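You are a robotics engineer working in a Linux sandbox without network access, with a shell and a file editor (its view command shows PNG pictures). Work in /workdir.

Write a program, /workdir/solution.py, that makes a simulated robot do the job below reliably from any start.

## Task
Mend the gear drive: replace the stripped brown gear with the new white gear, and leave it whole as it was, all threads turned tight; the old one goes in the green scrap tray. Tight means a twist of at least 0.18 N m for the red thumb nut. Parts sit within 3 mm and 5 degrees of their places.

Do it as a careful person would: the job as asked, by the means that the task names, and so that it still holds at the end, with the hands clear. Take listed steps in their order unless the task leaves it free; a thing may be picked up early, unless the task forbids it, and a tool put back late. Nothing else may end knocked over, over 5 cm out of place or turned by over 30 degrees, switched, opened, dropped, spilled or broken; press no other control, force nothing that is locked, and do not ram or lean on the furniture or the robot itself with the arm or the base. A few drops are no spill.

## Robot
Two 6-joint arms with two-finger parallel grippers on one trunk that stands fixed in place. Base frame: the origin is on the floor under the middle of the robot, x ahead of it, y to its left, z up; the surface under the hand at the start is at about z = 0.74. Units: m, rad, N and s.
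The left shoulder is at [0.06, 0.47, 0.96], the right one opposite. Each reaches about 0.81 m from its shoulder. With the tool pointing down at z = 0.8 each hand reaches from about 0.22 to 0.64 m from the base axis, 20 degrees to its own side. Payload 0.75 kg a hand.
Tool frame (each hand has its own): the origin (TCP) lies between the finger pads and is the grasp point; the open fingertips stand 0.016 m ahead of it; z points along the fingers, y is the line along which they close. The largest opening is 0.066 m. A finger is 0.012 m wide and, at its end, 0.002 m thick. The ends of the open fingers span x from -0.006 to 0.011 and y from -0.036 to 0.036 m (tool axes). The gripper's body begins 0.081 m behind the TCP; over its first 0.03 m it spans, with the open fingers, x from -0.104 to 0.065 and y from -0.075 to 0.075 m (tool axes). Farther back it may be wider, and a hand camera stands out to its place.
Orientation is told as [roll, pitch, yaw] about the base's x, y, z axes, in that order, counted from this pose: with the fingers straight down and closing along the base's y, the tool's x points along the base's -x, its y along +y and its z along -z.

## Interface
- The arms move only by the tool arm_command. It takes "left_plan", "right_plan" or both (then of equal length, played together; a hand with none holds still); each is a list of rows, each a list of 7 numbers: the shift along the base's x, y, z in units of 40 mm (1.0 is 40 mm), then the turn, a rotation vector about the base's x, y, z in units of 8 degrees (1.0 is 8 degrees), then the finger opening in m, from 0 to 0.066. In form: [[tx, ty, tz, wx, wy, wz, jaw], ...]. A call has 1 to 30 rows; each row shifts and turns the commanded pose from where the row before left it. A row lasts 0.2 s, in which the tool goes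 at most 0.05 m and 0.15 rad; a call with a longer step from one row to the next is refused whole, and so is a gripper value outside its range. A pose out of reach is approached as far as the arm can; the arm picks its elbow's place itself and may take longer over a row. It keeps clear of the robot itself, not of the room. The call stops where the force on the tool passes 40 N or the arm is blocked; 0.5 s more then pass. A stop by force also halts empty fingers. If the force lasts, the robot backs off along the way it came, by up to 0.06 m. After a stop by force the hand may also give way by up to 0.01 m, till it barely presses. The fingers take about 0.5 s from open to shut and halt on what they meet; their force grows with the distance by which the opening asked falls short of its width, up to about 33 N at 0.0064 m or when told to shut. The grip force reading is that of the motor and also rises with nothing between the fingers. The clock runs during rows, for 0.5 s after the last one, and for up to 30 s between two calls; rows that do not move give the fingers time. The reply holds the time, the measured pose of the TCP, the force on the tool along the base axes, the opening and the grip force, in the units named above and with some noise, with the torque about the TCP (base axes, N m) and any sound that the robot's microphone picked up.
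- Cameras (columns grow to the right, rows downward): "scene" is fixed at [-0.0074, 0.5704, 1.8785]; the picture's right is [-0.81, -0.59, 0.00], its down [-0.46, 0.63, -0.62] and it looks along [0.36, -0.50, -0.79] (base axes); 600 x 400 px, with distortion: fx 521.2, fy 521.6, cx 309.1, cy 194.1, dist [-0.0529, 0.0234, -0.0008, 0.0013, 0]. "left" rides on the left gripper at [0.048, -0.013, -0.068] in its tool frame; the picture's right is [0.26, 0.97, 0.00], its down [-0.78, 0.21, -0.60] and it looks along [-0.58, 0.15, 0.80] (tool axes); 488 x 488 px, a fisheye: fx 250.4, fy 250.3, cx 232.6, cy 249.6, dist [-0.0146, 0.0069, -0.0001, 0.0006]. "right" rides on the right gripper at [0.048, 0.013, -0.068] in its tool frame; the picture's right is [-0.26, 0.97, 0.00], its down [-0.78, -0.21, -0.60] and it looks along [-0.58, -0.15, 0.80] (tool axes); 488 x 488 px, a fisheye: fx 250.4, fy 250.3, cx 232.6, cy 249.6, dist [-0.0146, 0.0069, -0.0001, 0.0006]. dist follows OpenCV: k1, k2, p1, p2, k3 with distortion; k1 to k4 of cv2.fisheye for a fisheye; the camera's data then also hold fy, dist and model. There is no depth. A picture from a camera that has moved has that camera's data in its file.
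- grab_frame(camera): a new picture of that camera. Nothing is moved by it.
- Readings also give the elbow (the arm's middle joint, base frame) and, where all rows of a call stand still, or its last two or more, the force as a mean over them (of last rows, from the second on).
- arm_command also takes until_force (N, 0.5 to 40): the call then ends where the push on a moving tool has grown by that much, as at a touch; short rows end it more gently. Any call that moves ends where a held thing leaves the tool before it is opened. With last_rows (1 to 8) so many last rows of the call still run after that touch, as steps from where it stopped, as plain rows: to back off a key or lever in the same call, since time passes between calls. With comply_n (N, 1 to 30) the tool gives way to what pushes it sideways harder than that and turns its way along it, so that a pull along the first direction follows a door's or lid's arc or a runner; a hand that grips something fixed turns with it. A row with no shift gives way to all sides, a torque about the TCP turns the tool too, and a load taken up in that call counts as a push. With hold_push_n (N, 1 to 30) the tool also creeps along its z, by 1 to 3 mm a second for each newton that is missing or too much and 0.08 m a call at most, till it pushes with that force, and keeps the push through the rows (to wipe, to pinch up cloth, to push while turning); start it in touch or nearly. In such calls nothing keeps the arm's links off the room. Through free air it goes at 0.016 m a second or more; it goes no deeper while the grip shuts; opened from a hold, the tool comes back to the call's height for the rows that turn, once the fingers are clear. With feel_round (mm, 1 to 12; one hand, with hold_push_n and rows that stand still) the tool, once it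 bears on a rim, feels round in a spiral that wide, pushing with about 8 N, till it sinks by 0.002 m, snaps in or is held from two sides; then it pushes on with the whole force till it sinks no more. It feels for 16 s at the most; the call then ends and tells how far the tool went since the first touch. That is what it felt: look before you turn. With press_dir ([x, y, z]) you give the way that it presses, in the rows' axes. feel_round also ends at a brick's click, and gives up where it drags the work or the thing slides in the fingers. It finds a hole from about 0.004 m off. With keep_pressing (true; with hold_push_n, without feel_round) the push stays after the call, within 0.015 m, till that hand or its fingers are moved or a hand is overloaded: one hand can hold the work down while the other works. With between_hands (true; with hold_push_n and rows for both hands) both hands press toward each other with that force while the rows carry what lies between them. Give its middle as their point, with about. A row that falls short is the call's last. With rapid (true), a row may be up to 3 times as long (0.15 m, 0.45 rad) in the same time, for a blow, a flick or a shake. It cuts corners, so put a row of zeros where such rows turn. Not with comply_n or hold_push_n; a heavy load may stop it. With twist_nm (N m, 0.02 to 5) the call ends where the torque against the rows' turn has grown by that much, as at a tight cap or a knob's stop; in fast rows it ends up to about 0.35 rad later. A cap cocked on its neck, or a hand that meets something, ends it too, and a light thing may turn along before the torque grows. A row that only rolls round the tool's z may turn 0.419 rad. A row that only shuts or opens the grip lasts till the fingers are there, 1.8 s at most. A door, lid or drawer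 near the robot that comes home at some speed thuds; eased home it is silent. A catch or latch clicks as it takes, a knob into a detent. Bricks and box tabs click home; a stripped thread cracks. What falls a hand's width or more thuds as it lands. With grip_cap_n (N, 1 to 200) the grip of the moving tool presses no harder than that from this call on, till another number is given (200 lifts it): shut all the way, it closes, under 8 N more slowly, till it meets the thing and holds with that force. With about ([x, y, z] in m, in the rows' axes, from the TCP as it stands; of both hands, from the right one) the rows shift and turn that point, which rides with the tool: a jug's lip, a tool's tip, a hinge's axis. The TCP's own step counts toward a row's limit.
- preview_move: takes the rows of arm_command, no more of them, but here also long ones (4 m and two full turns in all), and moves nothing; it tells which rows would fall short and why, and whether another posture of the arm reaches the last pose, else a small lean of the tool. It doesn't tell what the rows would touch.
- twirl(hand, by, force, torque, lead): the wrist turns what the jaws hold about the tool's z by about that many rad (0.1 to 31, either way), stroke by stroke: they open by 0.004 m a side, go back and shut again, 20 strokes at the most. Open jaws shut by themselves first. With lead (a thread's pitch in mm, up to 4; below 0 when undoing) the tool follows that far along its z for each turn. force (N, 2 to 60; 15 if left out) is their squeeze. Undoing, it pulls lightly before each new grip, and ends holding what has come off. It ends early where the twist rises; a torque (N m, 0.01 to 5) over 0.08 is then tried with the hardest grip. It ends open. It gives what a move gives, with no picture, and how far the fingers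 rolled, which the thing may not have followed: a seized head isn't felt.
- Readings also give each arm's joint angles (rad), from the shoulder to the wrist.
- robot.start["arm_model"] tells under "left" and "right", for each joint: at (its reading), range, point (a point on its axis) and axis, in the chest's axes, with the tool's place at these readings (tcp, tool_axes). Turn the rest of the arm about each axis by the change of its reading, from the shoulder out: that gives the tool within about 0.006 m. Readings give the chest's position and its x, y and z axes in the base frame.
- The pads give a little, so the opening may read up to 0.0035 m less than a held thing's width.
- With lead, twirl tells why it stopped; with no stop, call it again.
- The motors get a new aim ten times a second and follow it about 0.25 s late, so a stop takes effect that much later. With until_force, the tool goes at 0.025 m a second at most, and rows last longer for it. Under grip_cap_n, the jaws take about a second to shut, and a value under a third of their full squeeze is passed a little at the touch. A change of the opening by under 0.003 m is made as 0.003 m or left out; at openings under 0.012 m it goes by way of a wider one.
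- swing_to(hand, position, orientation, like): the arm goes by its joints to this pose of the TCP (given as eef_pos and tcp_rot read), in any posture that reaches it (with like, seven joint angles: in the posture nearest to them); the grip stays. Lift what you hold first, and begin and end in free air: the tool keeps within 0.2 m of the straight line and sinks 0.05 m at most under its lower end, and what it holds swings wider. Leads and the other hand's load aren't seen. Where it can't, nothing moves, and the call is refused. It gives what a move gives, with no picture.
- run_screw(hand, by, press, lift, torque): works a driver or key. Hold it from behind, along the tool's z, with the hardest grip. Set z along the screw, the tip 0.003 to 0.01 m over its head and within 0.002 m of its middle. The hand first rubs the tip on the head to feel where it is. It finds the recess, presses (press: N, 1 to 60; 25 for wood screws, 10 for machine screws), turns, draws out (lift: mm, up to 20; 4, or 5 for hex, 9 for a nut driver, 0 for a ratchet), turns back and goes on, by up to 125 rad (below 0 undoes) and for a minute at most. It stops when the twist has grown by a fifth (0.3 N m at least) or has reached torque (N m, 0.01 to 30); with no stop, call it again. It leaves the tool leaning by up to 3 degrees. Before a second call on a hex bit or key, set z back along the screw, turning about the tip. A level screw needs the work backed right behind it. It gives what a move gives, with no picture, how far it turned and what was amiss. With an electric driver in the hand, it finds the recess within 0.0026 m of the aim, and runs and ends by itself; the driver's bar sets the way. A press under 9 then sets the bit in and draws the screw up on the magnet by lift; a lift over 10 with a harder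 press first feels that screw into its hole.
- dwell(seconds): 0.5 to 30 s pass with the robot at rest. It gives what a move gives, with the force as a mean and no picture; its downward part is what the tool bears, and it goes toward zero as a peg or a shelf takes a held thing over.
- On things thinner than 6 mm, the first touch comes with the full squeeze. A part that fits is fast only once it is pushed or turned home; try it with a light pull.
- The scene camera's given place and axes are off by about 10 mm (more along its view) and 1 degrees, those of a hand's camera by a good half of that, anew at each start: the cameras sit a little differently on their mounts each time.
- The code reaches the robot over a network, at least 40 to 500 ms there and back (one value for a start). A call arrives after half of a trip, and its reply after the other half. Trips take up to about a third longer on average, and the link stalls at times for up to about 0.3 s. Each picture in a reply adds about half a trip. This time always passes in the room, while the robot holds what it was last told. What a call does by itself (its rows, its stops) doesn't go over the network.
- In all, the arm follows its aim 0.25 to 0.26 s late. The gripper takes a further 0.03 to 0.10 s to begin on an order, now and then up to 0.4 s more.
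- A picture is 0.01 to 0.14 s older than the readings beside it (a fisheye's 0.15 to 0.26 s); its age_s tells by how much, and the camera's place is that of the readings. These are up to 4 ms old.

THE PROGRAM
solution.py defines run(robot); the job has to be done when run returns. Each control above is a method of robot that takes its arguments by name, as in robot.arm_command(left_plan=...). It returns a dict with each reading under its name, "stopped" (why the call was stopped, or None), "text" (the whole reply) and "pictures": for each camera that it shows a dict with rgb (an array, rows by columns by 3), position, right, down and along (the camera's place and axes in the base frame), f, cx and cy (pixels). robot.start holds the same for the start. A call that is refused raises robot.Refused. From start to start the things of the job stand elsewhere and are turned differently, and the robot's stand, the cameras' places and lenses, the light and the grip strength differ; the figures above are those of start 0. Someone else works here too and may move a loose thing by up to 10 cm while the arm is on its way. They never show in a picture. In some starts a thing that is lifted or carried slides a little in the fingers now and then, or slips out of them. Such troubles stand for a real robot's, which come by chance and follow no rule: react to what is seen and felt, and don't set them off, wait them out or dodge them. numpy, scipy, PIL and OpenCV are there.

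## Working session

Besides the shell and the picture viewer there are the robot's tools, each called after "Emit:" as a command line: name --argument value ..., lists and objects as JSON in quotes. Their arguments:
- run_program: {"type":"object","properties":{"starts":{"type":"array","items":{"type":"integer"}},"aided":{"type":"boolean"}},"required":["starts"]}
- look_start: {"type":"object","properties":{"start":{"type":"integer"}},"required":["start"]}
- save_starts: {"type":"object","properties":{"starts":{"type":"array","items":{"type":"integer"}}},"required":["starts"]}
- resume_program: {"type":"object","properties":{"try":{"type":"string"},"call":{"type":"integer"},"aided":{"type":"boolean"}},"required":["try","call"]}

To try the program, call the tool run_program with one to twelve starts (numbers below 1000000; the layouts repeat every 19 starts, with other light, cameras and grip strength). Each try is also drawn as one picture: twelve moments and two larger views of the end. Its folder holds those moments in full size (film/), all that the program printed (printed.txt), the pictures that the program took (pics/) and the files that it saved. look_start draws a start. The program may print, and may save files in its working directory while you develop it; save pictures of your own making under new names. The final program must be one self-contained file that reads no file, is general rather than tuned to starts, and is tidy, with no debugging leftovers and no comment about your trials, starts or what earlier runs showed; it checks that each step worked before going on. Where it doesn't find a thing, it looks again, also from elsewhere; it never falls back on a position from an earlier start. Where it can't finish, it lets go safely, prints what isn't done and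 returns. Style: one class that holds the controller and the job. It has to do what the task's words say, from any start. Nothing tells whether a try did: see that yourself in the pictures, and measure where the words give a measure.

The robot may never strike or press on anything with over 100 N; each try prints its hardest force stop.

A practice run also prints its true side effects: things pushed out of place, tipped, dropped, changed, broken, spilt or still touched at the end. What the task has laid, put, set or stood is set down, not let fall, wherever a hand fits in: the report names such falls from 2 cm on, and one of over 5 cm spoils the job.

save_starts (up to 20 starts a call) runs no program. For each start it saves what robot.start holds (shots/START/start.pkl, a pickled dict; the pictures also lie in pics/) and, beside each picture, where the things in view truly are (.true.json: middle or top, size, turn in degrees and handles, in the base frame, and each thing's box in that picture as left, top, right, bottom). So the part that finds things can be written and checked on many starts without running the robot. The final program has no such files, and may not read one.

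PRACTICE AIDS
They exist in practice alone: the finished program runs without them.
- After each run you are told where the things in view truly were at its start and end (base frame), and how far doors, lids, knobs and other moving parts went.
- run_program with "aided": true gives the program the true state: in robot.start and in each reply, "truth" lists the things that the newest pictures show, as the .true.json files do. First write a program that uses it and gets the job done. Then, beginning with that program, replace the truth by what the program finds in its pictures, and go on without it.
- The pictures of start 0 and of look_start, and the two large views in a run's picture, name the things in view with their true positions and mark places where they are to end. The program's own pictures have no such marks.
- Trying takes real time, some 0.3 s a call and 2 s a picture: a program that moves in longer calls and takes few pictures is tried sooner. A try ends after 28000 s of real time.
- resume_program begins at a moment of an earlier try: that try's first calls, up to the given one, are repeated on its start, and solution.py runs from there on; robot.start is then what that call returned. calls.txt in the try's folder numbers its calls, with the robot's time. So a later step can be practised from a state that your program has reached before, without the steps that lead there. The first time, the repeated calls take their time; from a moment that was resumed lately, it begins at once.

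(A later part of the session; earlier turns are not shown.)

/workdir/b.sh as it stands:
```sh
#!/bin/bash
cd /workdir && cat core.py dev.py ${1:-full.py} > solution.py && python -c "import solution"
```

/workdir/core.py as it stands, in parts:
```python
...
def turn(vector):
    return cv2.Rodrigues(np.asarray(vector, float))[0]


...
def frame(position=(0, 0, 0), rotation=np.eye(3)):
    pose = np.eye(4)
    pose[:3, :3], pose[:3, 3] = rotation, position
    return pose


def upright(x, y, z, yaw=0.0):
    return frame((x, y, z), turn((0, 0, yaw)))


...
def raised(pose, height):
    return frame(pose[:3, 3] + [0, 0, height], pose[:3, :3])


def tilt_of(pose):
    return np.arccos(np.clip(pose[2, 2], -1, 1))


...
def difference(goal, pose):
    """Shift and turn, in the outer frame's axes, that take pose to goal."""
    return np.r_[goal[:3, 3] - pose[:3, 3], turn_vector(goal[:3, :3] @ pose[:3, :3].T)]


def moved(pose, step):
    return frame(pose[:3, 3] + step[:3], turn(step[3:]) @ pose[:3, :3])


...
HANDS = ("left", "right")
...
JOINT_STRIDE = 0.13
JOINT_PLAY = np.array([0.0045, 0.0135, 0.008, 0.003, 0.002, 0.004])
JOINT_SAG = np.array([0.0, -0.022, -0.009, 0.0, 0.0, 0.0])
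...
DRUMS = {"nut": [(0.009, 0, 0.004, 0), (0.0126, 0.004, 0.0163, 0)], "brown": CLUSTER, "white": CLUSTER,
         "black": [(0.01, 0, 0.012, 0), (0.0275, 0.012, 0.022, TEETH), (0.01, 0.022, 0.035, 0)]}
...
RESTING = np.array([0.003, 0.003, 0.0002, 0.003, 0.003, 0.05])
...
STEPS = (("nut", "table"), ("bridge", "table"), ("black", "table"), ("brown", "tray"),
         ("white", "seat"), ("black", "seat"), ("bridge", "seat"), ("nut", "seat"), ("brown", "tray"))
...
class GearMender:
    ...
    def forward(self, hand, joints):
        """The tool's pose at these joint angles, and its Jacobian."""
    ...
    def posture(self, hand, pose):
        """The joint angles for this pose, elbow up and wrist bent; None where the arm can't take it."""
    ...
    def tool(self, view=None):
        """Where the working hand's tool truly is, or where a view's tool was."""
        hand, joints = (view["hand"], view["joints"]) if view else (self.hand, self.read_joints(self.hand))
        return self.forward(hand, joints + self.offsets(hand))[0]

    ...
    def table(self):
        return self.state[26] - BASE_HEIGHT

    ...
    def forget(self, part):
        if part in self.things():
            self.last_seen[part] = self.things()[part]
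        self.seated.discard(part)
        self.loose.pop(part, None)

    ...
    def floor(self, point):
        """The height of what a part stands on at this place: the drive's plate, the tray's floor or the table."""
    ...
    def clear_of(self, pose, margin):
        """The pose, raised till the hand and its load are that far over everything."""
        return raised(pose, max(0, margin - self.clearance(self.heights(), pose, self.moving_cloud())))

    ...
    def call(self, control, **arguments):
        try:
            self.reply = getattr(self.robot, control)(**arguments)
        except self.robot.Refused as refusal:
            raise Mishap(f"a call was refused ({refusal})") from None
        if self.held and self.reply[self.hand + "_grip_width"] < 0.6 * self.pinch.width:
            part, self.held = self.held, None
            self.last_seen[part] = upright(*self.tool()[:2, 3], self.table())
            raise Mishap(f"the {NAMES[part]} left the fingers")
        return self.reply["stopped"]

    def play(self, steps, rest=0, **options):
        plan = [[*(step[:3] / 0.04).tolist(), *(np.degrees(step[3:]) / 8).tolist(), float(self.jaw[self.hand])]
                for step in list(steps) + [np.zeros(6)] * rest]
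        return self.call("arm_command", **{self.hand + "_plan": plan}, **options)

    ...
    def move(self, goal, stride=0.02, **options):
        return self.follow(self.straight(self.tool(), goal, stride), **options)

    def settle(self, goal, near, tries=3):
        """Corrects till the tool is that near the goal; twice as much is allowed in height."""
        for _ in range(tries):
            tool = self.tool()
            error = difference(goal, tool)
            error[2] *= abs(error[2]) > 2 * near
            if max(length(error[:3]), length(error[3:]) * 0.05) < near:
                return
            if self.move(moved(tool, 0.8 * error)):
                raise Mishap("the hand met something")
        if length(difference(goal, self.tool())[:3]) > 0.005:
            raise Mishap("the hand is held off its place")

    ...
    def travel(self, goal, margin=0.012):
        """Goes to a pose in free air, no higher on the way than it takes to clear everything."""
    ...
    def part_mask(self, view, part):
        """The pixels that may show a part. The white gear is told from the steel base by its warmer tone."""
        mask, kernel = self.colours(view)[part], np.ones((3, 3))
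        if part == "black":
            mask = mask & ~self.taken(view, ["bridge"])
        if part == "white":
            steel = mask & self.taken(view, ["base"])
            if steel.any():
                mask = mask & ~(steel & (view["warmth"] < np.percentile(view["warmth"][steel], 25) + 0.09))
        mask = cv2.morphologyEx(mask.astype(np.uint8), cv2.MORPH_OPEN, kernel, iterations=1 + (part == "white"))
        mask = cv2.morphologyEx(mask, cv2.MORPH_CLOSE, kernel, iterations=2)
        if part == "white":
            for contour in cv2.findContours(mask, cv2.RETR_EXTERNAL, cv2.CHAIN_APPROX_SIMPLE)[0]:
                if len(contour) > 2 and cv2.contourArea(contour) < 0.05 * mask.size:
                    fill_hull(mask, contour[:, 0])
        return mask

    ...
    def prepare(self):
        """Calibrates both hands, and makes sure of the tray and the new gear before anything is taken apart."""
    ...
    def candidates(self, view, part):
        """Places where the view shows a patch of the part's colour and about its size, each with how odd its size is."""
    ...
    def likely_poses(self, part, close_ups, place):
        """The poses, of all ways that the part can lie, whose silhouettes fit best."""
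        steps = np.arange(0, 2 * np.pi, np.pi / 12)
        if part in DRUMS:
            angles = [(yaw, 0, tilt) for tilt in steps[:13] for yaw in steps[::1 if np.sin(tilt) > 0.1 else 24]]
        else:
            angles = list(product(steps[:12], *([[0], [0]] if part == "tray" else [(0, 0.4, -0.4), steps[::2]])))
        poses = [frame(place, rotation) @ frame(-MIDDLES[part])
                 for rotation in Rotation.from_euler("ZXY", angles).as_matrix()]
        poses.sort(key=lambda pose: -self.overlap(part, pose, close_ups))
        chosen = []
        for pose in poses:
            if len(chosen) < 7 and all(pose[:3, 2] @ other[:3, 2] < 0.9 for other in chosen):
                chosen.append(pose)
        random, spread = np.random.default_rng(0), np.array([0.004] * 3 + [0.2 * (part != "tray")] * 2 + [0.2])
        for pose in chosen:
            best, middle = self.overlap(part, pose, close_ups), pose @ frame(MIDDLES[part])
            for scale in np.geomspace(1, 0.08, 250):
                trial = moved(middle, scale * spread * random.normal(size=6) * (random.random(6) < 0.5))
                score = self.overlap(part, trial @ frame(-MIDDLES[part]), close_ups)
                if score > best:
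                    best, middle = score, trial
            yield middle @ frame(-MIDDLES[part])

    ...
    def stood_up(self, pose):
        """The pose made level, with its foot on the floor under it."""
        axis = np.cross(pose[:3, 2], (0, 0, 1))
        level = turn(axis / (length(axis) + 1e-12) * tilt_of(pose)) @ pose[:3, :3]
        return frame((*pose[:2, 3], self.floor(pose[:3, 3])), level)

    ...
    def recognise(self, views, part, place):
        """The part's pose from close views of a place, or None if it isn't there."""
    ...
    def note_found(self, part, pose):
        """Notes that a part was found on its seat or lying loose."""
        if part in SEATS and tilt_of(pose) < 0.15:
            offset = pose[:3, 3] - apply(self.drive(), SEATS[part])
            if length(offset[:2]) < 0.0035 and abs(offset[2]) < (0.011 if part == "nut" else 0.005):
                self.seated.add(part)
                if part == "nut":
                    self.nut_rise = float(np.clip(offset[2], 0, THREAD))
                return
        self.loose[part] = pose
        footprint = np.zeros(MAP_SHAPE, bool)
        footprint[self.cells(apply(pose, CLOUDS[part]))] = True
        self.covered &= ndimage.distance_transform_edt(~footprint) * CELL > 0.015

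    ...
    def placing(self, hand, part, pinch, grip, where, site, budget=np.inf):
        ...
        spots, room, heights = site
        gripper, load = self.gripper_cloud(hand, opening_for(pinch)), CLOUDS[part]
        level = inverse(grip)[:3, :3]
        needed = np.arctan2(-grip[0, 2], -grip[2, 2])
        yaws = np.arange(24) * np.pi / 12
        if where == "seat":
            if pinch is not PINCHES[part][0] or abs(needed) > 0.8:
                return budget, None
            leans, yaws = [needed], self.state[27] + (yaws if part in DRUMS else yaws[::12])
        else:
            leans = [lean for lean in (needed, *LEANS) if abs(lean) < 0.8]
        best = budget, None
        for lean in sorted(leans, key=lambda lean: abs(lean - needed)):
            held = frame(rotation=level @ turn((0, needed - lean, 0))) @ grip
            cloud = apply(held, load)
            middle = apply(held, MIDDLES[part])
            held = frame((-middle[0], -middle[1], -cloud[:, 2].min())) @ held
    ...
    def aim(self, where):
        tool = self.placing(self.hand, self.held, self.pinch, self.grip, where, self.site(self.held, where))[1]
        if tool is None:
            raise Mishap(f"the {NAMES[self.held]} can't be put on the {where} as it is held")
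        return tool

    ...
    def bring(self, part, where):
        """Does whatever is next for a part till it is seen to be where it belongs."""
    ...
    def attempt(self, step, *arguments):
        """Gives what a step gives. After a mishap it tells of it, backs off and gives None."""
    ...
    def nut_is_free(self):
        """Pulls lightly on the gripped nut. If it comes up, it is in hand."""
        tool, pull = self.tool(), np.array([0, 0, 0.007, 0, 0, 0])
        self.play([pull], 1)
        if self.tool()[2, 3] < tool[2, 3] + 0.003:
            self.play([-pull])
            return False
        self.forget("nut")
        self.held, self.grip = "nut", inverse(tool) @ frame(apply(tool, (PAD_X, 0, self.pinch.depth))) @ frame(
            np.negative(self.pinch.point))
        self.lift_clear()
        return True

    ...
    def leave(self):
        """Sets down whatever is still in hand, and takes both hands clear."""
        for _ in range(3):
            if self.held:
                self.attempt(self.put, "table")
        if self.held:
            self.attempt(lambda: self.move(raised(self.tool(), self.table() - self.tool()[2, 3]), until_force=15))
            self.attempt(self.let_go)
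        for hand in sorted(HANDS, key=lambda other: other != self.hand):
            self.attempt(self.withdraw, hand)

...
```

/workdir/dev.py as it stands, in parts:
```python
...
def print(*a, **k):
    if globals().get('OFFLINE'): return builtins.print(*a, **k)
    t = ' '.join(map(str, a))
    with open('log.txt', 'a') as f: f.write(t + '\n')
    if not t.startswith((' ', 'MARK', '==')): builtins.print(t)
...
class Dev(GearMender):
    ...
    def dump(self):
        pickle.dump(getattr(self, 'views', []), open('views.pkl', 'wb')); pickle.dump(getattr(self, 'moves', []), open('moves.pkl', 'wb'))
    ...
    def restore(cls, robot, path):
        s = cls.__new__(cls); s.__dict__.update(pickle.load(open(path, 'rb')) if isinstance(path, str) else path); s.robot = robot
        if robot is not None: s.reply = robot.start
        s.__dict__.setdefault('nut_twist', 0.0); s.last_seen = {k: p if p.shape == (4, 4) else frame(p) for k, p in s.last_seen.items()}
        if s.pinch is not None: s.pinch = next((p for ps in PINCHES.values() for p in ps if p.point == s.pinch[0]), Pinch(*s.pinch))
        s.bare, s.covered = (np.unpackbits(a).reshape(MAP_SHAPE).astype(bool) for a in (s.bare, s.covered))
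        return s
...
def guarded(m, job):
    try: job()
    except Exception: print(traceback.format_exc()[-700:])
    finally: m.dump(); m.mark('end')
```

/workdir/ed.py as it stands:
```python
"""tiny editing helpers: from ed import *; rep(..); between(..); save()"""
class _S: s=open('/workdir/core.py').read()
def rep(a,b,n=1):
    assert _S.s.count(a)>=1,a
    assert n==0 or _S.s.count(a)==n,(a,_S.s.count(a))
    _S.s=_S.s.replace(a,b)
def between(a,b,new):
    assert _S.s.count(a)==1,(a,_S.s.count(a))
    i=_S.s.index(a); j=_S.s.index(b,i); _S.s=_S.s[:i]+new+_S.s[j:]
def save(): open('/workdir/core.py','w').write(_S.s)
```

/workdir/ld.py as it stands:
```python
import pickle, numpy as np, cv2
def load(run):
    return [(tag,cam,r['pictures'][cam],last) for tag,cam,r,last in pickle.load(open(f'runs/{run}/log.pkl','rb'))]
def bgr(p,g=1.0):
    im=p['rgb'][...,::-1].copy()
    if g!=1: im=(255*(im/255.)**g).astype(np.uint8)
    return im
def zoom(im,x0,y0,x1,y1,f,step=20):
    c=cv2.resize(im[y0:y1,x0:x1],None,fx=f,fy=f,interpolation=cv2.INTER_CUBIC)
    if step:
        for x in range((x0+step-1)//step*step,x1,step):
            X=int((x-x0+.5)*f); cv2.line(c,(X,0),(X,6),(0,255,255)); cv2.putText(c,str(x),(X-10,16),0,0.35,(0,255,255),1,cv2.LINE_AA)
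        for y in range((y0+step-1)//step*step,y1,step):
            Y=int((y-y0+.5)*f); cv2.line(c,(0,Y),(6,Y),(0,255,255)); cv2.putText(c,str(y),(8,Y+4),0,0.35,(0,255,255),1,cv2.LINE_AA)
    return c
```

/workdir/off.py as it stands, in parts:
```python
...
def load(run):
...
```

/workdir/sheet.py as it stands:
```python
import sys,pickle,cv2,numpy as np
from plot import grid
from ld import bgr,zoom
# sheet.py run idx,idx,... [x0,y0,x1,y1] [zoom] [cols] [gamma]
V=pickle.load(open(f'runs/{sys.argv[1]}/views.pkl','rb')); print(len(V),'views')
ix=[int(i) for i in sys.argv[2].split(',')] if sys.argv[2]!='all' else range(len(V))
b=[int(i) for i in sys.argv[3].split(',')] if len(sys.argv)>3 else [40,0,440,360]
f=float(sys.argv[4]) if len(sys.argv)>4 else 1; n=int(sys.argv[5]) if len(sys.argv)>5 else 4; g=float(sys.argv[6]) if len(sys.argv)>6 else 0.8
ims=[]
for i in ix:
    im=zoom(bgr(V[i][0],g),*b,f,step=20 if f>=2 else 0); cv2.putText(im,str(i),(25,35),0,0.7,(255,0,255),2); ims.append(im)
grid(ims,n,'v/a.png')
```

```bash
cd /workdir && cat > t28.py <<'E'
from off import *
import glob
rows=[]
for f in sorted(glob.glob('runs/01[78]_*/moves.pkl')):
    run=f.split('/')[1]; out=[]
    for h in HANDS:
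        D=[]
        for k in pickle.load(open(f,'rb')):
            if k['h']!=h or k['stop'] or 'twist_nm' in k['o'] or (k['jaw']==0 and not k['held']): continue
            lag=k['lag0'].copy(); q=k['q0']
            for p in k['Q']:
                c=p-q; lag=lag+np.clip(np.abs(c)/0.0012,0,1)**2*(np.sign(c)*JOINT_PLAY-lag); q=p
            D.append(np.r_[lag-k['lag0'],k['q1']-k['Q'][-1],k['q1'],len(k['Q']),k['Q'][-1]-k['q0'],k['t']])
        D=np.array(D)
        if len(D)<40: continue
        s=''
        for j in range(5):
            sel=(np.abs(D[:,j])>1.5*JOINT_PLAY[j])&(D[:,18]<=2)
            x,y=D[sel,j],D[sel,6+j]
            r=np.median(y/x) if sel.any() else 0
            s+=f' | j{j} n{sel.sum():3d} r {r:+.2f} sd {1e3*np.std(y-r*x):.1f} raw {1e3*np.sqrt(np.mean(y**2)):.1f}'
        print(run[2:].ljust(10),h[0],s); rows.append(D)
pickle.dump(rows,open('v/D.pkl','wb'))
E
python t28.py
```

```text
7_start11  r  | j0 n 17 r +0.01 sd 1.7 raw 1.8 | j1 n 18 r -0.02 sd 2.8 raw 3.0 | j2 n 35 r +0.23 sd 5.6 raw 6.9 | j3 n 44 r +0.38 sd 2.7 raw 3.6 | j4 n 20 r +0.45 sd 6.5 raw 6.9
7_start13  l  | j0 n 15 r +0.23 sd 3.2 raw 4.3 | j1 n 13 r -0.01 sd 6.9 raw 7.2 | j2 n 25 r +0.19 sd 8.9 raw 9.3 | j3 n 24 r +0.65 sd 3.4 raw 5.0 | j4 n 12 r +0.93 sd 6.3 raw 6.9
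7_start13  r  | j0 n 12 r -0.03 sd 2.4 raw 2.5 | j1 n 15 r +0.02 sd 4.7 raw 4.6 | j2 n 30 r +0.24 sd 8.2 raw 9.5 | j3 n 21 r +0.61 sd 3.1 raw 4.7 | j4 n 15 r +0.81 sd 6.4 raw 6.8
7_start18  l  | j0 n 12 r -0.02 sd 2.5 raw 2.6 | j1 n  8 r +0.01 sd 2.7 raw 2.8 | j2 n 21 r +0.32 sd 6.1 raw 8.1 | j3 n 30 r +0.69 sd 3.7 raw 5.6 | j4 n 11 r +1.03 sd 6.1 raw 7.6
7_start18  r  | j0 n 25 r -0.06 sd 6.7 raw 6.6 | j1 n 41 r -0.11 sd 4.6 raw 5.3 | j2 n 39 r +0.19 sd 7.6 raw 9.1 | j3 n 28 r +0.22 sd 3.3 raw 3.6 | j4 n 35 r +0.35 sd 6.1 raw 7.0
7_start2   l  | j0 n  5 r +0.50 sd 3.4 raw 6.4 | j1 n  4 r +0.17 sd 5.5 raw 7.5 | j2 n  5 r +0.31 sd 7.1 raw 10.1 | j3 n  6 r +1.12 sd 5.4 raw 9.7 | j4 n  4 r +0.58 sd 1.8 raw 3.3
7_start2   r  | j0 n 13 r -0.17 sd 2.2 raw 2.4 | j1 n 22 r -0.10 sd 4.4 raw 4.4 | j2 n 32 r +0.39 sd 5.7 raw 8.6 | j3 n 39 r +0.44 sd 2.9 raw 4.0 | j4 n 20 r +1.33 sd 4.9 raw 6.7
7_start3   r  | j0 n 19 r -0.17 sd 1.7 raw 1.9 | j1 n 17 r +0.07 sd 4.5 raw 4.5 | j2 n 33 r +0.28 sd 6.2 raw 8.4 | j3 n 26 r +0.32 sd 2.6 raw 3.7 | j4 n 25 r +0.54 sd 7.2 raw 8.7
7_start5   r  | j0 n 15 r +0.08 sd 3.2 raw 3.6 | j1 n 17 r -0.06 sd 3.5 raw 4.1 | j2 n 35 r +0.20 sd 6.4 raw 7.5 | j3 n 34 r +0.39 sd 2.7 raw 3.6 | j4 n 24 r +0.74 sd 5.8 raw 7.5
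7_start6   r  | j0 n 15 r +0.07 sd 5.7 raw 7.8 | j1 n 33 r -0.06 sd 5.1 raw 5.3 | j2 n 26 r +0.36 sd 7.1 raw 10.4 | j3 n 36 r +0.50 sd 2.4 raw 3.4 | j4 n 18 r +1.82 sd 6.5 raw 8.9
7_start7   r  | j0 n  8 r -0.07 sd 2.7 raw 2.6 | j1 n 12 r -0.06 sd 4.2 raw 4.2 | j2 n 20 r +0.02 sd 6.8 raw 7.9 | j3 n 41 r +0.32 sd 2.4 raw 3.2 | j4 n 21 r +0.23 sd 5.7 raw 6.5
7_start8   l  | j0 n 14 r +0.06 sd 2.6 raw 2.8 | j1 n 15 r -0.08 sd 7.0 raw 7.3 | j2 n 24 r +0.16 sd 5.6 raw 6.5 | j3 n 16 r +0.28 sd 3.8 raw 4.6 | j4 n  9 r +1.31 sd 6.5 raw 9.4
7_start8   r  | j0 n  5 r -0.14 sd 1.3 raw 1.6 | j1 n 18 r +0.02 sd 5.8 raw 6.0 | j2 n 15 r +0.14 sd 8.9 raw 10.5 | j3 n 27 r +0.57 sd 3.3 raw 4.4 | j4 n 11 r +0.66 sd 7.8 raw 10.7
7_start9   r  | j0 n 27 r +0.00 sd 3.4 raw 3.4 | j1 n 14 r -0.00 sd 3.5 raw 3.7 | j2 n 32 r +0.19 sd 5.8 raw 7.3 | j3 n 39 r +0.30 sd 3.4 raw 4.0 | j4 n 21 r +0.67 sd 5.1 raw 6.2
8_start0   l  | j0 n  2 r -0.03 sd 2.5 raw 2.5 | j1 n  6 r +0.02 sd 5.3 raw 5.5 | j2 n  8 r +0.31 sd 6.5 raw 9.8 | j3 n  8 r +0.35 sd 3.9 raw 4.0 | j4 n  4 r +0.75 sd 8.8 raw 10.4
8_start0   r  | j0 n 10 r -0.16 sd 1.2 raw 1.8 | j1 n 15 r +0.01 sd 3.0 raw 3.0 | j2 n 29 r +0.17 sd 4.5 raw 6.4 | j3 n 35 r +0.49 sd 2.5 raw 3.8 | j4 n 27 r +0.76 sd 5.3 raw 6.4
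8_start10  l  | j0 n  6 r +0.25 sd 2.5 raw 3.9 | j1 n  3 r -0.01 sd 2.2 raw 3.6 | j2 n  7 r +0.13 sd 5.6 raw 6.3 | j3 n  5 r +0.54 sd 2.6 raw 3.5 | j4 n  2 r +1.20 sd 0.0 raw 5.0
8_start10  r  | j0 n 12 r -0.17 sd 1.5 raw 2.0 | j1 n 11 r -0.12 sd 3.3 raw 4.2 | j2 n 36 r +0.53 sd 7.2 raw 11.0 | j3 n 37 r +0.44 sd 2.7 raw 3.6 | j4 n 26 r +1.00 sd 6.9 raw 8.2
8_start14  r  | j0 n 17 r -0.01 sd 1.9 raw 2.0 | j1 n 15 r -0.10 sd 3.6 raw 4.6 | j2 n 24 r +0.23 sd 5.4 raw 7.5 | j3 n 30 r +0.47 sd 2.5 raw 3.9 | j4 n 13 r +1.40 sd 5.3 raw 8.1
8_start15  r  | j0 n 14 r -0.02 sd 2.5 raw 2.6 | j1 n 13 r -0.02 sd 3.7 raw 4.0 | j2 n 25 r +0.22 sd 4.9 raw 6.4 | j3 n 33 r +0.47 sd 2.6 raw 4.0 | j4 n 16 r +0.70 sd 3.9 raw 4.8
8_start16  r  | j0 n  2 r -0.10 sd 0.9 raw 1.3 | j1 n  7 r -0.03 sd 2.7 raw 3.2 | j2 n 10 r +0.47 sd 8.5 raw 10.2 | j3 n 14 r +0.82 sd 2.0 raw 4.4 | j4 n  9 r +1.58 sd 5.2 raw 7.7
8_start17  l  | j0 n  2 r +0.23 sd 1.4 raw 2.5 | j1 n  3 r +0.17 sd 1.1 raw 4.6 | j2 n 10 r +0.23 sd 5.8 raw 6.9 | j3 n 10 r -0.24 sd 4.0 raw 4.3 | j4 n  3 r +0.45 sd 4.6 raw 8.1
8_start17  r  | j0 n 25 r +0.16 sd 2.2 raw 2.7 | j1 n 20 r -0.06 sd 4.4 raw 4.4 | j2 n 35 r +0.20 sd 8.0 raw 8.5 | j3 n 41 r +0.58 sd 2.8 raw 4.2 | j4 n 24 r +0.79 sd 6.9 raw 7.4
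8_start18  l  | j0 n 15 r -0.07 sd 2.3 raw 2.2 | j1 n 12 r -0.03 sd 4.2 raw 4.5 | j2 n 44 r +0.31 sd 6.0 raw 7.8 | j3 n 39 r +0.48 sd 3.2 raw 3.9 | j4 n 23 r +1.19 sd 4.6 raw 6.7
8_start6   r  | j0 n 18 r -0.15 sd 2.9 raw 2.7 | j1 n 18 r -0.00 sd 3.7 raw 3.7 | j2 n 33 r +0.30 sd 5.6 raw 7.5 | j3 n 46 r +0.58 sd 3.6 raw 4.6 | j4 n 25 r +0.08 sd 4.8 raw 4.9
```

```bash
cd /workdir && cat > t29.py <<'E'
from off import *
import glob
X=[]
for f in sorted(glob.glob('runs/01[78]_*/moves.pkl')):
    run=f.split('/')[1]
    m=Dev.restore(None,f'runs/{run}/mark_end.pkl'); prev={}
    for k in pickle.load(open(f,'rb')):
        h=k['h']; p0=prev.get(h); prev[h]=k
        if k['stop'] or 'twist_nm' in k['o'] or 'until_force' in k['o'] or (k['jaw']==0 and not k['held']) or p0 is None or p0['stop']: continue
        if np.abs(p0['q1']-k['q0']).max()>0.002: continue
        lag=k['lag0'].copy(); q=k['q0']
        for p in k['Q']:
            c=p-q; lag=lag+np.clip(np.abs(c)/0.0012,0,1)**2*(np.sign(c)*JOINT_PLAY-lag); q=p
        J=m.forward(h,k['q1'])[1]
        X.append(dict(dl=lag-k['lag0'],e=k['q1']-k['Q'][-1],q=k['q1'],n=len(k['Q']),dq=k['Q'][-1]-k['q0'],J=J,pe=p0['q1']-p0['Q'][-1],pn=len(p0['Q']),prapid='rapid' in p0['o'],rapid='rapid' in k['o'],h=h,lag=lag,lag0=k['lag0'],held=k['held'],run=run,pJ=m.forward(h,p0['q1'])[1]))
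pickle.dump(X,open('v/X.pkl','wb'))
S=[x for x in X if x['n']<=1 and not x['rapid']]
print(len(S))
A=np.array([np.r_[x['dl'],x['dq'],x['pe']] for x in S]); Y=np.array([x['e'] for x in S])
w=np.ones(len(S))
for it in range(5):
    B=np.linalg.lstsq(A*w[:,None],Y*w[:,None],rcond=None)[0]; R=Y-A@B
    C=np.array([x['J']@r for x,r in zip(S,R)]); w=1/np.sqrt(1+(np.linalg.norm(C[:,:3],axis=1)/0.002)**2)
print(B.round(2))
C0=np.array([x['J']@x['e'] for x in S])
print('raw joint',Y.std(0)*1e3,'res',R.std(0)*1e3)
print('raw cart',C0.std(0)*1e3,'res',C.std(0)*1e3, 'median abs',np.median(abs(C0),0)*1e3,np.median(abs(C),0)*1e3)
print(np.corrcoef(R.T).round(2))
E
python t29.py
```

```text
682
[[-0.06  0.06 -0.01  0.04  0.02 -0.07]
 [-0.   -0.03  0.07  0.02 -0.05 -0.  ]
 [-0.01 -0.04  0.29  0.01 -0.09 -0.01]
 [ 0.04 -0.09  0.11  0.21 -0.15  0.06]
 [-0.   -0.05  0.05 -0.02  0.6   0.04]
 [-0.06 -0.04 -0.01  0.03  0.02 -0.2 ]
 [ 0.92  0.82 -1.   -0.35  1.18  0.08]
 [-0.03  0.15 -0.16 -0.04  0.13  0.1 ]
 [-0.06  0.07 -0.02 -0.02  0.01  0.16]
 [ 0.26 -0.19  0.01  0.28  0.24  0.37]
 [-0.05  0.07 -0.03 -0.01  0.01  0.12]
 [ 0.08 -0.16  0.03  0.06  0.05  0.54]
 [ 0.8   0.77 -0.99 -0.21  1.07 -0.  ]
 [-0.04 -0.01 -0.03 -0.05  0.07  0.11]
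 [-0.08  0.   -0.06 -0.01 -0.09  0.17]
 [ 0.25 -0.23  0.01 -0.07  0.08  0.34]
 [-0.07  0.07 -0.1  -0.02 -0.17  0.14]
 [ 0.01 -0.13 -0.05  0.13  0.02  0.08]]
raw joint [1.6206 3.602  6.8646 3.7641 5.9641 3.6849] res [1.5437 3.5419 6.2073 3.0945 5.4566 3.2793]
raw cart [1.0518 1.0541 1.818  4.4377 4.1321 3.2298] res [0.9131 0.8837 1.6047 3.6981 3.6025 2.9893] median abs [0.6477 0.6772 0.7179 2.9229 2.6847 2.034 ] [0.5082 0.5188 0.6392 2.3513 2.3087 1.9131]
[[ 1.    0.07 -0.02 -0.33 -0.01  0.28]
 [ 0.07  1.   -0.66  0.03  0.59  0.04]
 [-0.02 -0.66  1.    0.   -0.81 -0.05]
 [-0.33  0.03  0.    1.   -0.02 -0.44]
 [-0.01  0.59 -0.81 -0.02  1.    0.06]
 [ 0.28  0.04 -0.05 -0.44  0.06  1.  ]]
```

```bash
cd /workdir && cp core.py core_v3.py && cat > e1.py <<'E'
from ed import *
rep("JOINT_PLAY = np.array([0.0045, 0.0135, 0.008, 0.003, 0.002, 0.004])","JOINT_PLAY = np.array([0.0046, 0.0137, 0.0062, 0.002, 0.001, 0.0045])")
rep("def settle(self, goal, near, tries=3):","def settle(self, goal, near, tries=6):")
rep("leans, yaws = [needed], self.state[27] + (yaws if part in DRUMS else yaws[::12])","leans, yaws = [needed], self.state[27] + (yaws if part in DRUMS else yaws[:1])")
rep("self.last_seen[part] = upright(*self.tool()[:2, 3], self.table())","self.last_seen[part] = self.stood_up(self.tool() @ self.grip)")
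rep('''                return
        self.loose[part] = pose
''','''                return
        if part == "bridge" and pose[:3, 1] @ self.last_seen[part][:3, 1] < 0:
            pose = pose @ upright(0, 0, 0, np.pi)
        self.loose[part] = pose
''')
rep('''        """Notes that a part was found on its seat or lying loose."""''','''        """Notes that a part was found on its seat or lying loose. The bridge's like ends are told by how it last lay."""''')
rep('''        if part == "white":
            yield from ((pose, RESTING)''','''        if part in DRUMS:
            yield frame((*place[:2], self.floor(place))), RESTING
        if part == "white":
            yield from ((pose, RESTING)''')
between('''        tool, pull = self.tool(), np.array([0, 0, 0.007''','''        self.forget("nut")
        self.held, self.grip = "nut"''','''        tool, pull = self.tool(), np.array([0, 0, 0.006, 0, 0, 0])
        self.play([pull, pull], 1)
        if self.tool()[2, 3] < tool[2, 3] + 0.002:
            self.play([-pull, -pull])
            return False
''')
rep('''            self.attempt(lambda: self.move(raised(self.tool(), self.table() - self.tool()[2, 3]), until_force=15))
            self.attempt(self.let_go)
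''','''            self.attempt(lambda: self.move(raised(self.tool(), self.table() - self.tool()[2, 3]), until_force=15))
        if 0 in self.jaw.values():
            self.attempt(self.let_go)
''')
save()
E
python e1.py && sed -i 's/def settle(self, goal, near, tries=3)/def settle(self, goal, near, tries=6)/' dev.py && grep -n "brown\|tray" runs/018_start17/log.txt | tail -50 | cut -c1-170
```

```text
163:   = brown mid [0.589  0.034  0.7592] tilt 0 iou 0.94 share 0.58  T [0.594, 0.03, 0.76] -75.0 0
284:== brown tray
285:MARK brown_tray t 684.7
286:    fit 78 v51 tray n=96 share=0.50 [ 1.3  1.1 -0.2  0.1 -0.   0.2]
287:    fit 79 v52 tray n=80 share=0.54 [-0.5  0.8  0.   0.  -0.   0. ]
288:   = tray mid [0.5991 0.0311 0.7508] tilt 0 iou 0.70 share 0.52 merit 1.33 T [0.605, 0.029, 0.752] -71.0 0
289:    fit 80 v54 brown n=99 share=0.49 [-1.5 -2.1 -0.8 -5.6 -2.2  2.3]
290:    fit 81 v55 brown n=110 share=0.31 [ 0.2  0.7  0.2  0.4 -0.2  0.3]
291:   = brown mid [0.5867 0.0351 0.7569] tilt 33 iou 0.90 share 0.40 merit 1.19 T [0.594, 0.03, 0.76] -75.0 0
292:    fit 82 v54 brown n=119 share=0.45 [ 1.8 -0.3  3.3 -0.5 -0.4  0.1]
293:    fit 83 v55 brown n=120 share=0.39 [-1.2  0.4  1.  -0.4  0.2 -0. ]
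294:   = brown mid [0.5855 0.035  0.743 ] tilt 174 iou 0.91 share 0.42 merit 1.08 T [0.594, 0.03, 0.76] -75.0 0
295:    fit 84 v54 brown n=106 share=0.36 [ 4.2  0.2 -0.3  2.7 -4.3  0. ]
296:    fit 85 v55 brown n=117 share=0.28 [ 0.   0.1  0.3  0.   1.2 -0. ]
297:   = brown mid [0.5907 0.0326 0.7503] tilt 107 iou 0.88 share 0.32 merit 1.03 T [0.594, 0.03, 0.76] -75.0 0
298:    fit 86 v54 brown n=106 share=0.38 [ 1.9  1.   0.   1.4 -1.9  0.2]
299:    fit 87 v55 brown n=112 share=0.28 [-0.3 -0.   0.7  0.1  0.3  0. ]
300:   = brown mid [0.5944 0.0328 0.7473] tilt 114 iou 0.92 share 0.33 merit 1.07 T [0.594, 0.03, 0.76] -75.0 0
301:    fit 88 v54 brown n=131 share=0.31 [-2.9  2.1 -0.4  1.1  3.8 -0. ]
302:    fit 89 v55 brown n=120 share=0.24 [ 0.1  0.6  0.5 -0.2 -0.1  0. ]
303:   = brown mid [0.5855 0.0318 0.7578] tilt 118 iou 0.89 share 0.27 merit 1.16 T [0.594, 0.03, 0.76] -75.0 0
304:    fit 90 v54 brown n=120 share=0.34 [ 3.5 -1.7 -0.  -3.3 -1.5  0. ]
305:    fit 91 v55 brown n=118 share=0.24 [-0.5  0.3 -0.5 -0.3  0.3  0. ]
306:   = brown mid [0.5785 0.0365 0.7514] tilt 61 iou 0.90 share 0.29 merit 0.90 T [0.594, 0.03, 0.76] -75.0 0
307:    fit 92 v54 brown n=120 share=0.42 [ 0.2 -2.5 -0.1 -5.5  1.3  0. ]
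308:    fit 93 v55 brown n=119 share=0.38 [-0.   0.   0.7  0.2  0.1 -0. ]
309:   = brown mid [0.5864 0.0326 0.7438] tilt 157 iou 0.92 share 0.40 merit 1.06 T [0.594, 0.03, 0.76] -75.0 0
310:    fit 94 v57 brown n=108 share=0.41 [ 2.4 -0.8 -0.9 -1.5 -1.8 -0. ]
311:    fit 95 v58 brown n=68 share=0.34 [ 0.6  0.9  1.1  0.  -0.4 -0. ]
312:   = brown mid [0.5848 0.0387 0.7554] tilt 32 iou 0.91 share 0.38 merit 1.15 T [0.594, 0.03, 0.76] -75.0 0
313:    fit 96 v57 brown n=121 share=0.39 [ 2.9 -0.5  1.4 -4.9 -1.4  0. ]
314:    fit 97 v58 brown n=122 share=0.31 [-0.8  0.8  0.6  0.3 -0.8 -0. ]
315:   = brown mid [0.5858 0.0388 0.7456] tilt 177 iou 0.89 share 0.35 merit 1.06 T [0.594, 0.03, 0.76] -75.0 0
316:    fit 98 v57 brown n=105 share=0.36 [ 3.5  1.2 -0.8  3.4 -5.1  0.1]
317:    fit 99 v58 brown n=116 share=0.28 [ 0.3  0.5  1.2 -0.9 -2.5 -0. ]
318:   = brown mid [0.5933 0.0319 0.7487] tilt 106 iou 0.90 share 0.32 merit 1.01 T [0.594, 0.03, 0.76] -75.0 0
319:    fit 100 v57 brown n=116 share=0.32 [-3.   1.9  1.1  1.1  2.7 -0. ]
320:    fit 101 v58 brown n=111 share=0.28 [ 0.1  0.3  0.3 -0.3 -0.1 -0. ]
321:   = brown mid [0.5889 0.0276 0.7515] tilt 122 iou 0.89 share 0.30 merit 1.13 T [0.594, 0.03, 0.76] -75.0 0
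322:    fit 102 v57 brown n=105 share=0.35 [ 1.6  2.2 -1.1  3.2 -1.7  0. ]
323:    fit 103 v58 brown n=115 share=0.32 [-0.3  0.9  1.5  1.2 -1.9 -0. ]
324:   = brown mid [0.5939 0.0311 0.7482] tilt 105 iou 0.91 share 0.33 merit 1.02 T [0.594, 0.03, 0.76] -75.0 0
325:    fit 104 v57 brown n=121 share=0.38 [ 1.6 -0.3  0.4  0.8 -2.  -0. ]
326:    fit 105 v58 brown n=121 share=0.31 [-0.3  0.2  0.4  0.4  0.3  0. ]
327:   = brown mid [0.5805 0.0384 0.7517] tilt 58 iou 0.91 share 0.35 merit 0.98 T [0.594, 0.03, 0.76] -75.0 0
328:    fit 106 v57 brown n=116 share=0.36 [ 0.  -1.6  0.1 -0.  -3.3  0. ]
329:    fit 107 v58 brown n=124 share=0.33 [ 0.1  0.7  0.7 -0.1 -0.1 -0. ]
330:   = brown mid [0.5853 0.0425 0.7584] tilt 48 iou 0.92 share 0.35 merit 1.14 T [0.594, 0.03, 0.76] -75.0 0
331:Giving up: the brown gear was not found.
332:Not done: the brown gear is not known to be in the scrap tray.
```

```bash
cd /workdir && cat > t30.py <<'E'
from off import *
L=load('018_start17')
for ii in ((54,55),(57,58)):
    m=L[ii[0]][0]; m.quiet=True; part='brown'
    for place,odd in m.candidates(L[ii[0]-1][1],part):
        R=[]; m.tell=lambda *a:R.append(a)
        p=m.recognise([L[i][1] for i in ii],part,place); R.sort(key=lambda a:-a[4])
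        print(ii,place.round(3),None if p is None else (p[:3,3].round(4),round(np.degrees(tilt_of(p)))),[np.round(a[2:],2) for a in R[:3]])
E
python t30.py; python sheet.py 018_start17 51,52,54,55 0,0,488,488 1 4
```

```text
(54, 55) [0.583 0.037 0.759] (array([0.5887, 0.0341, 0.7429]), 0) [array([0.94, 0.65, 1.7 ]), array([0.9 , 0.4 , 1.19]), array([0.89, 0.27, 1.16])]
(57, 58) [0.584 0.038 0.759] (array([0.5886, 0.0342, 0.7427]), 0) [array([0.94, 0.64, 1.69]), array([0.91, 0.38, 1.15]), array([0.92, 0.35, 1.14])]
66 views
```

View /workdir/v/a.png

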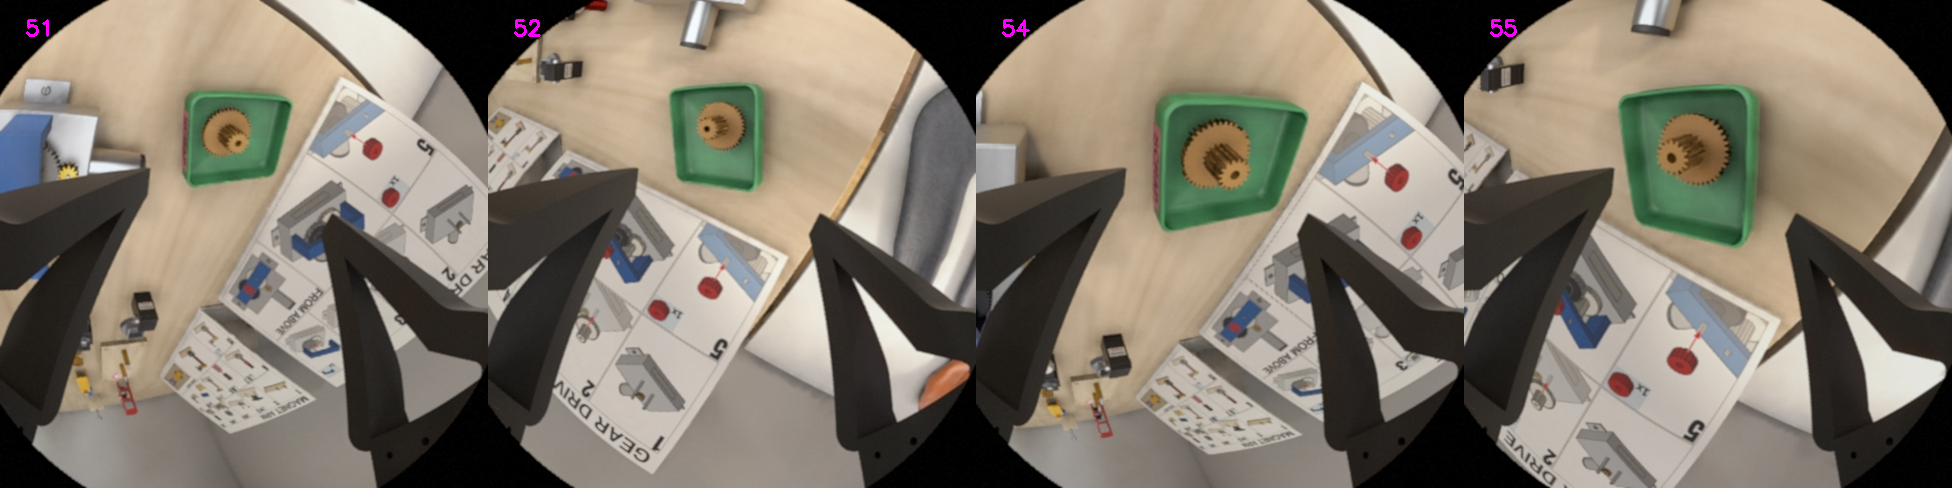

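```bash
cd /workdir && cat > e1.py <<'E'
from ed import *
rep('''        if part == "white":
            for contour in cv2.findContours(mask, cv2.RETR_EXTERNAL, cv2.CHAIN_APPROX_SIMPLE)[0]:
                if len(contour) > 2 and cv2.contourArea(contour) < 0.05 * mask.size:
''','''        if part in ("white", "tray"):
            for contour in cv2.findContours(mask, cv2.RETR_EXTERNAL, cv2.CHAIN_APPROX_SIMPLE)[0]:
                if len(contour) > 2 and (part == "tray" or cv2.contourArea(contour) < 0.05 * mask.size):
''')
save()
E
python e1.py; cat > t30.py <<'E'
from off import *
L=load('018_start17')
for ii in ((51,52),):
    m=L[ii[0]][0]; m.quiet=True; part='tray'
    for place,odd in m.candidates(L[ii[0]-1][1],part):
        R=[]; m.tell=lambda *a:R.append(a)
        p=m.recognise([L[i][1] for i in ii],part,place); R.sort(key=lambda a:-a[4])
        print(ii,place.round(3),None if p is None else (p[:3,3].round(4),round(np.degrees(tilt_of(p)))),[np.round(a[2:],2) for a in R[:3]])
E
python t30.py
cat > drop.py <<'E'
class Dropper(Dev):
    def put(self, where):
        part = self.held
        if part in self.drops:
            self.drops.remove(part); R = self.rng; h = self.hand
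            tool = self.aim('table' if where == 'seat' else where)
            share = R.uniform(0.3, 1.0) if R.random() < 0.5 else 1.0
            goal = self.clear_of(moved(self.tool(), share * difference(tool, self.tool())), 0.03)
            self.travel(goal)
            spin = R.choice([-1, 1]) * R.uniform(0.5, 0.9)
            for axis in ([0, spin, 0], [0, -spin, 0], [spin, 0, 0], [-spin, 0, 0]):
                tilted = self.clear_of(goal @ frame(rotation=turn(axis)), 0.03)
                if self.posture(h, tilted) is not None:
                    self.travel(tilted); break
            print(f'DROP {part} at {self.tool()[:3, 3].round(3)} share {share:.1f} tilt {np.degrees(tilt_of(self.tool() @ self.grip)):.0f}')
            self.robot.arm_command(**{h + '_plan': [[0, 0, 0, 0, 0, 0, 0.066]]})
            self.robot.arm_command(**{h + '_plan': [[0, 0, 0, 0, 0, 0, 0.066]] * 3})
            self.play([], 4)
        return super().put(where)
def run(robot):
    m = Dropper(robot); m.drops = ['white', 'nut', 'bridge', 'black', 'brown']
    m.rng = np.random.default_rng(int(abs(sum(robot.start['left_eef_pos']) + sum(robot.start['right_eef_pos'])) * 1e4))
    def job():
        m.prepare()
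        for part, where in STEPS[:4] + (('white', 'table'),):
            try:
                if part == 'white': m.attempt(m.take, 'white', 'table')
                m.bring(part, where); print('OK', part, m.reply['time_s'])
            except Unfinished as e:
                print('FAILED', part, e); m.leave(); m.held = None
        m.leave()
    guarded(m, job)
E
./b.sh drop.py
```

```text
(51, 52) [0.576 0.049 0.793] (array([0.5992, 0.0311, 0.7388]), 0) [array([0.91, 0.5 , 1.52])]
```

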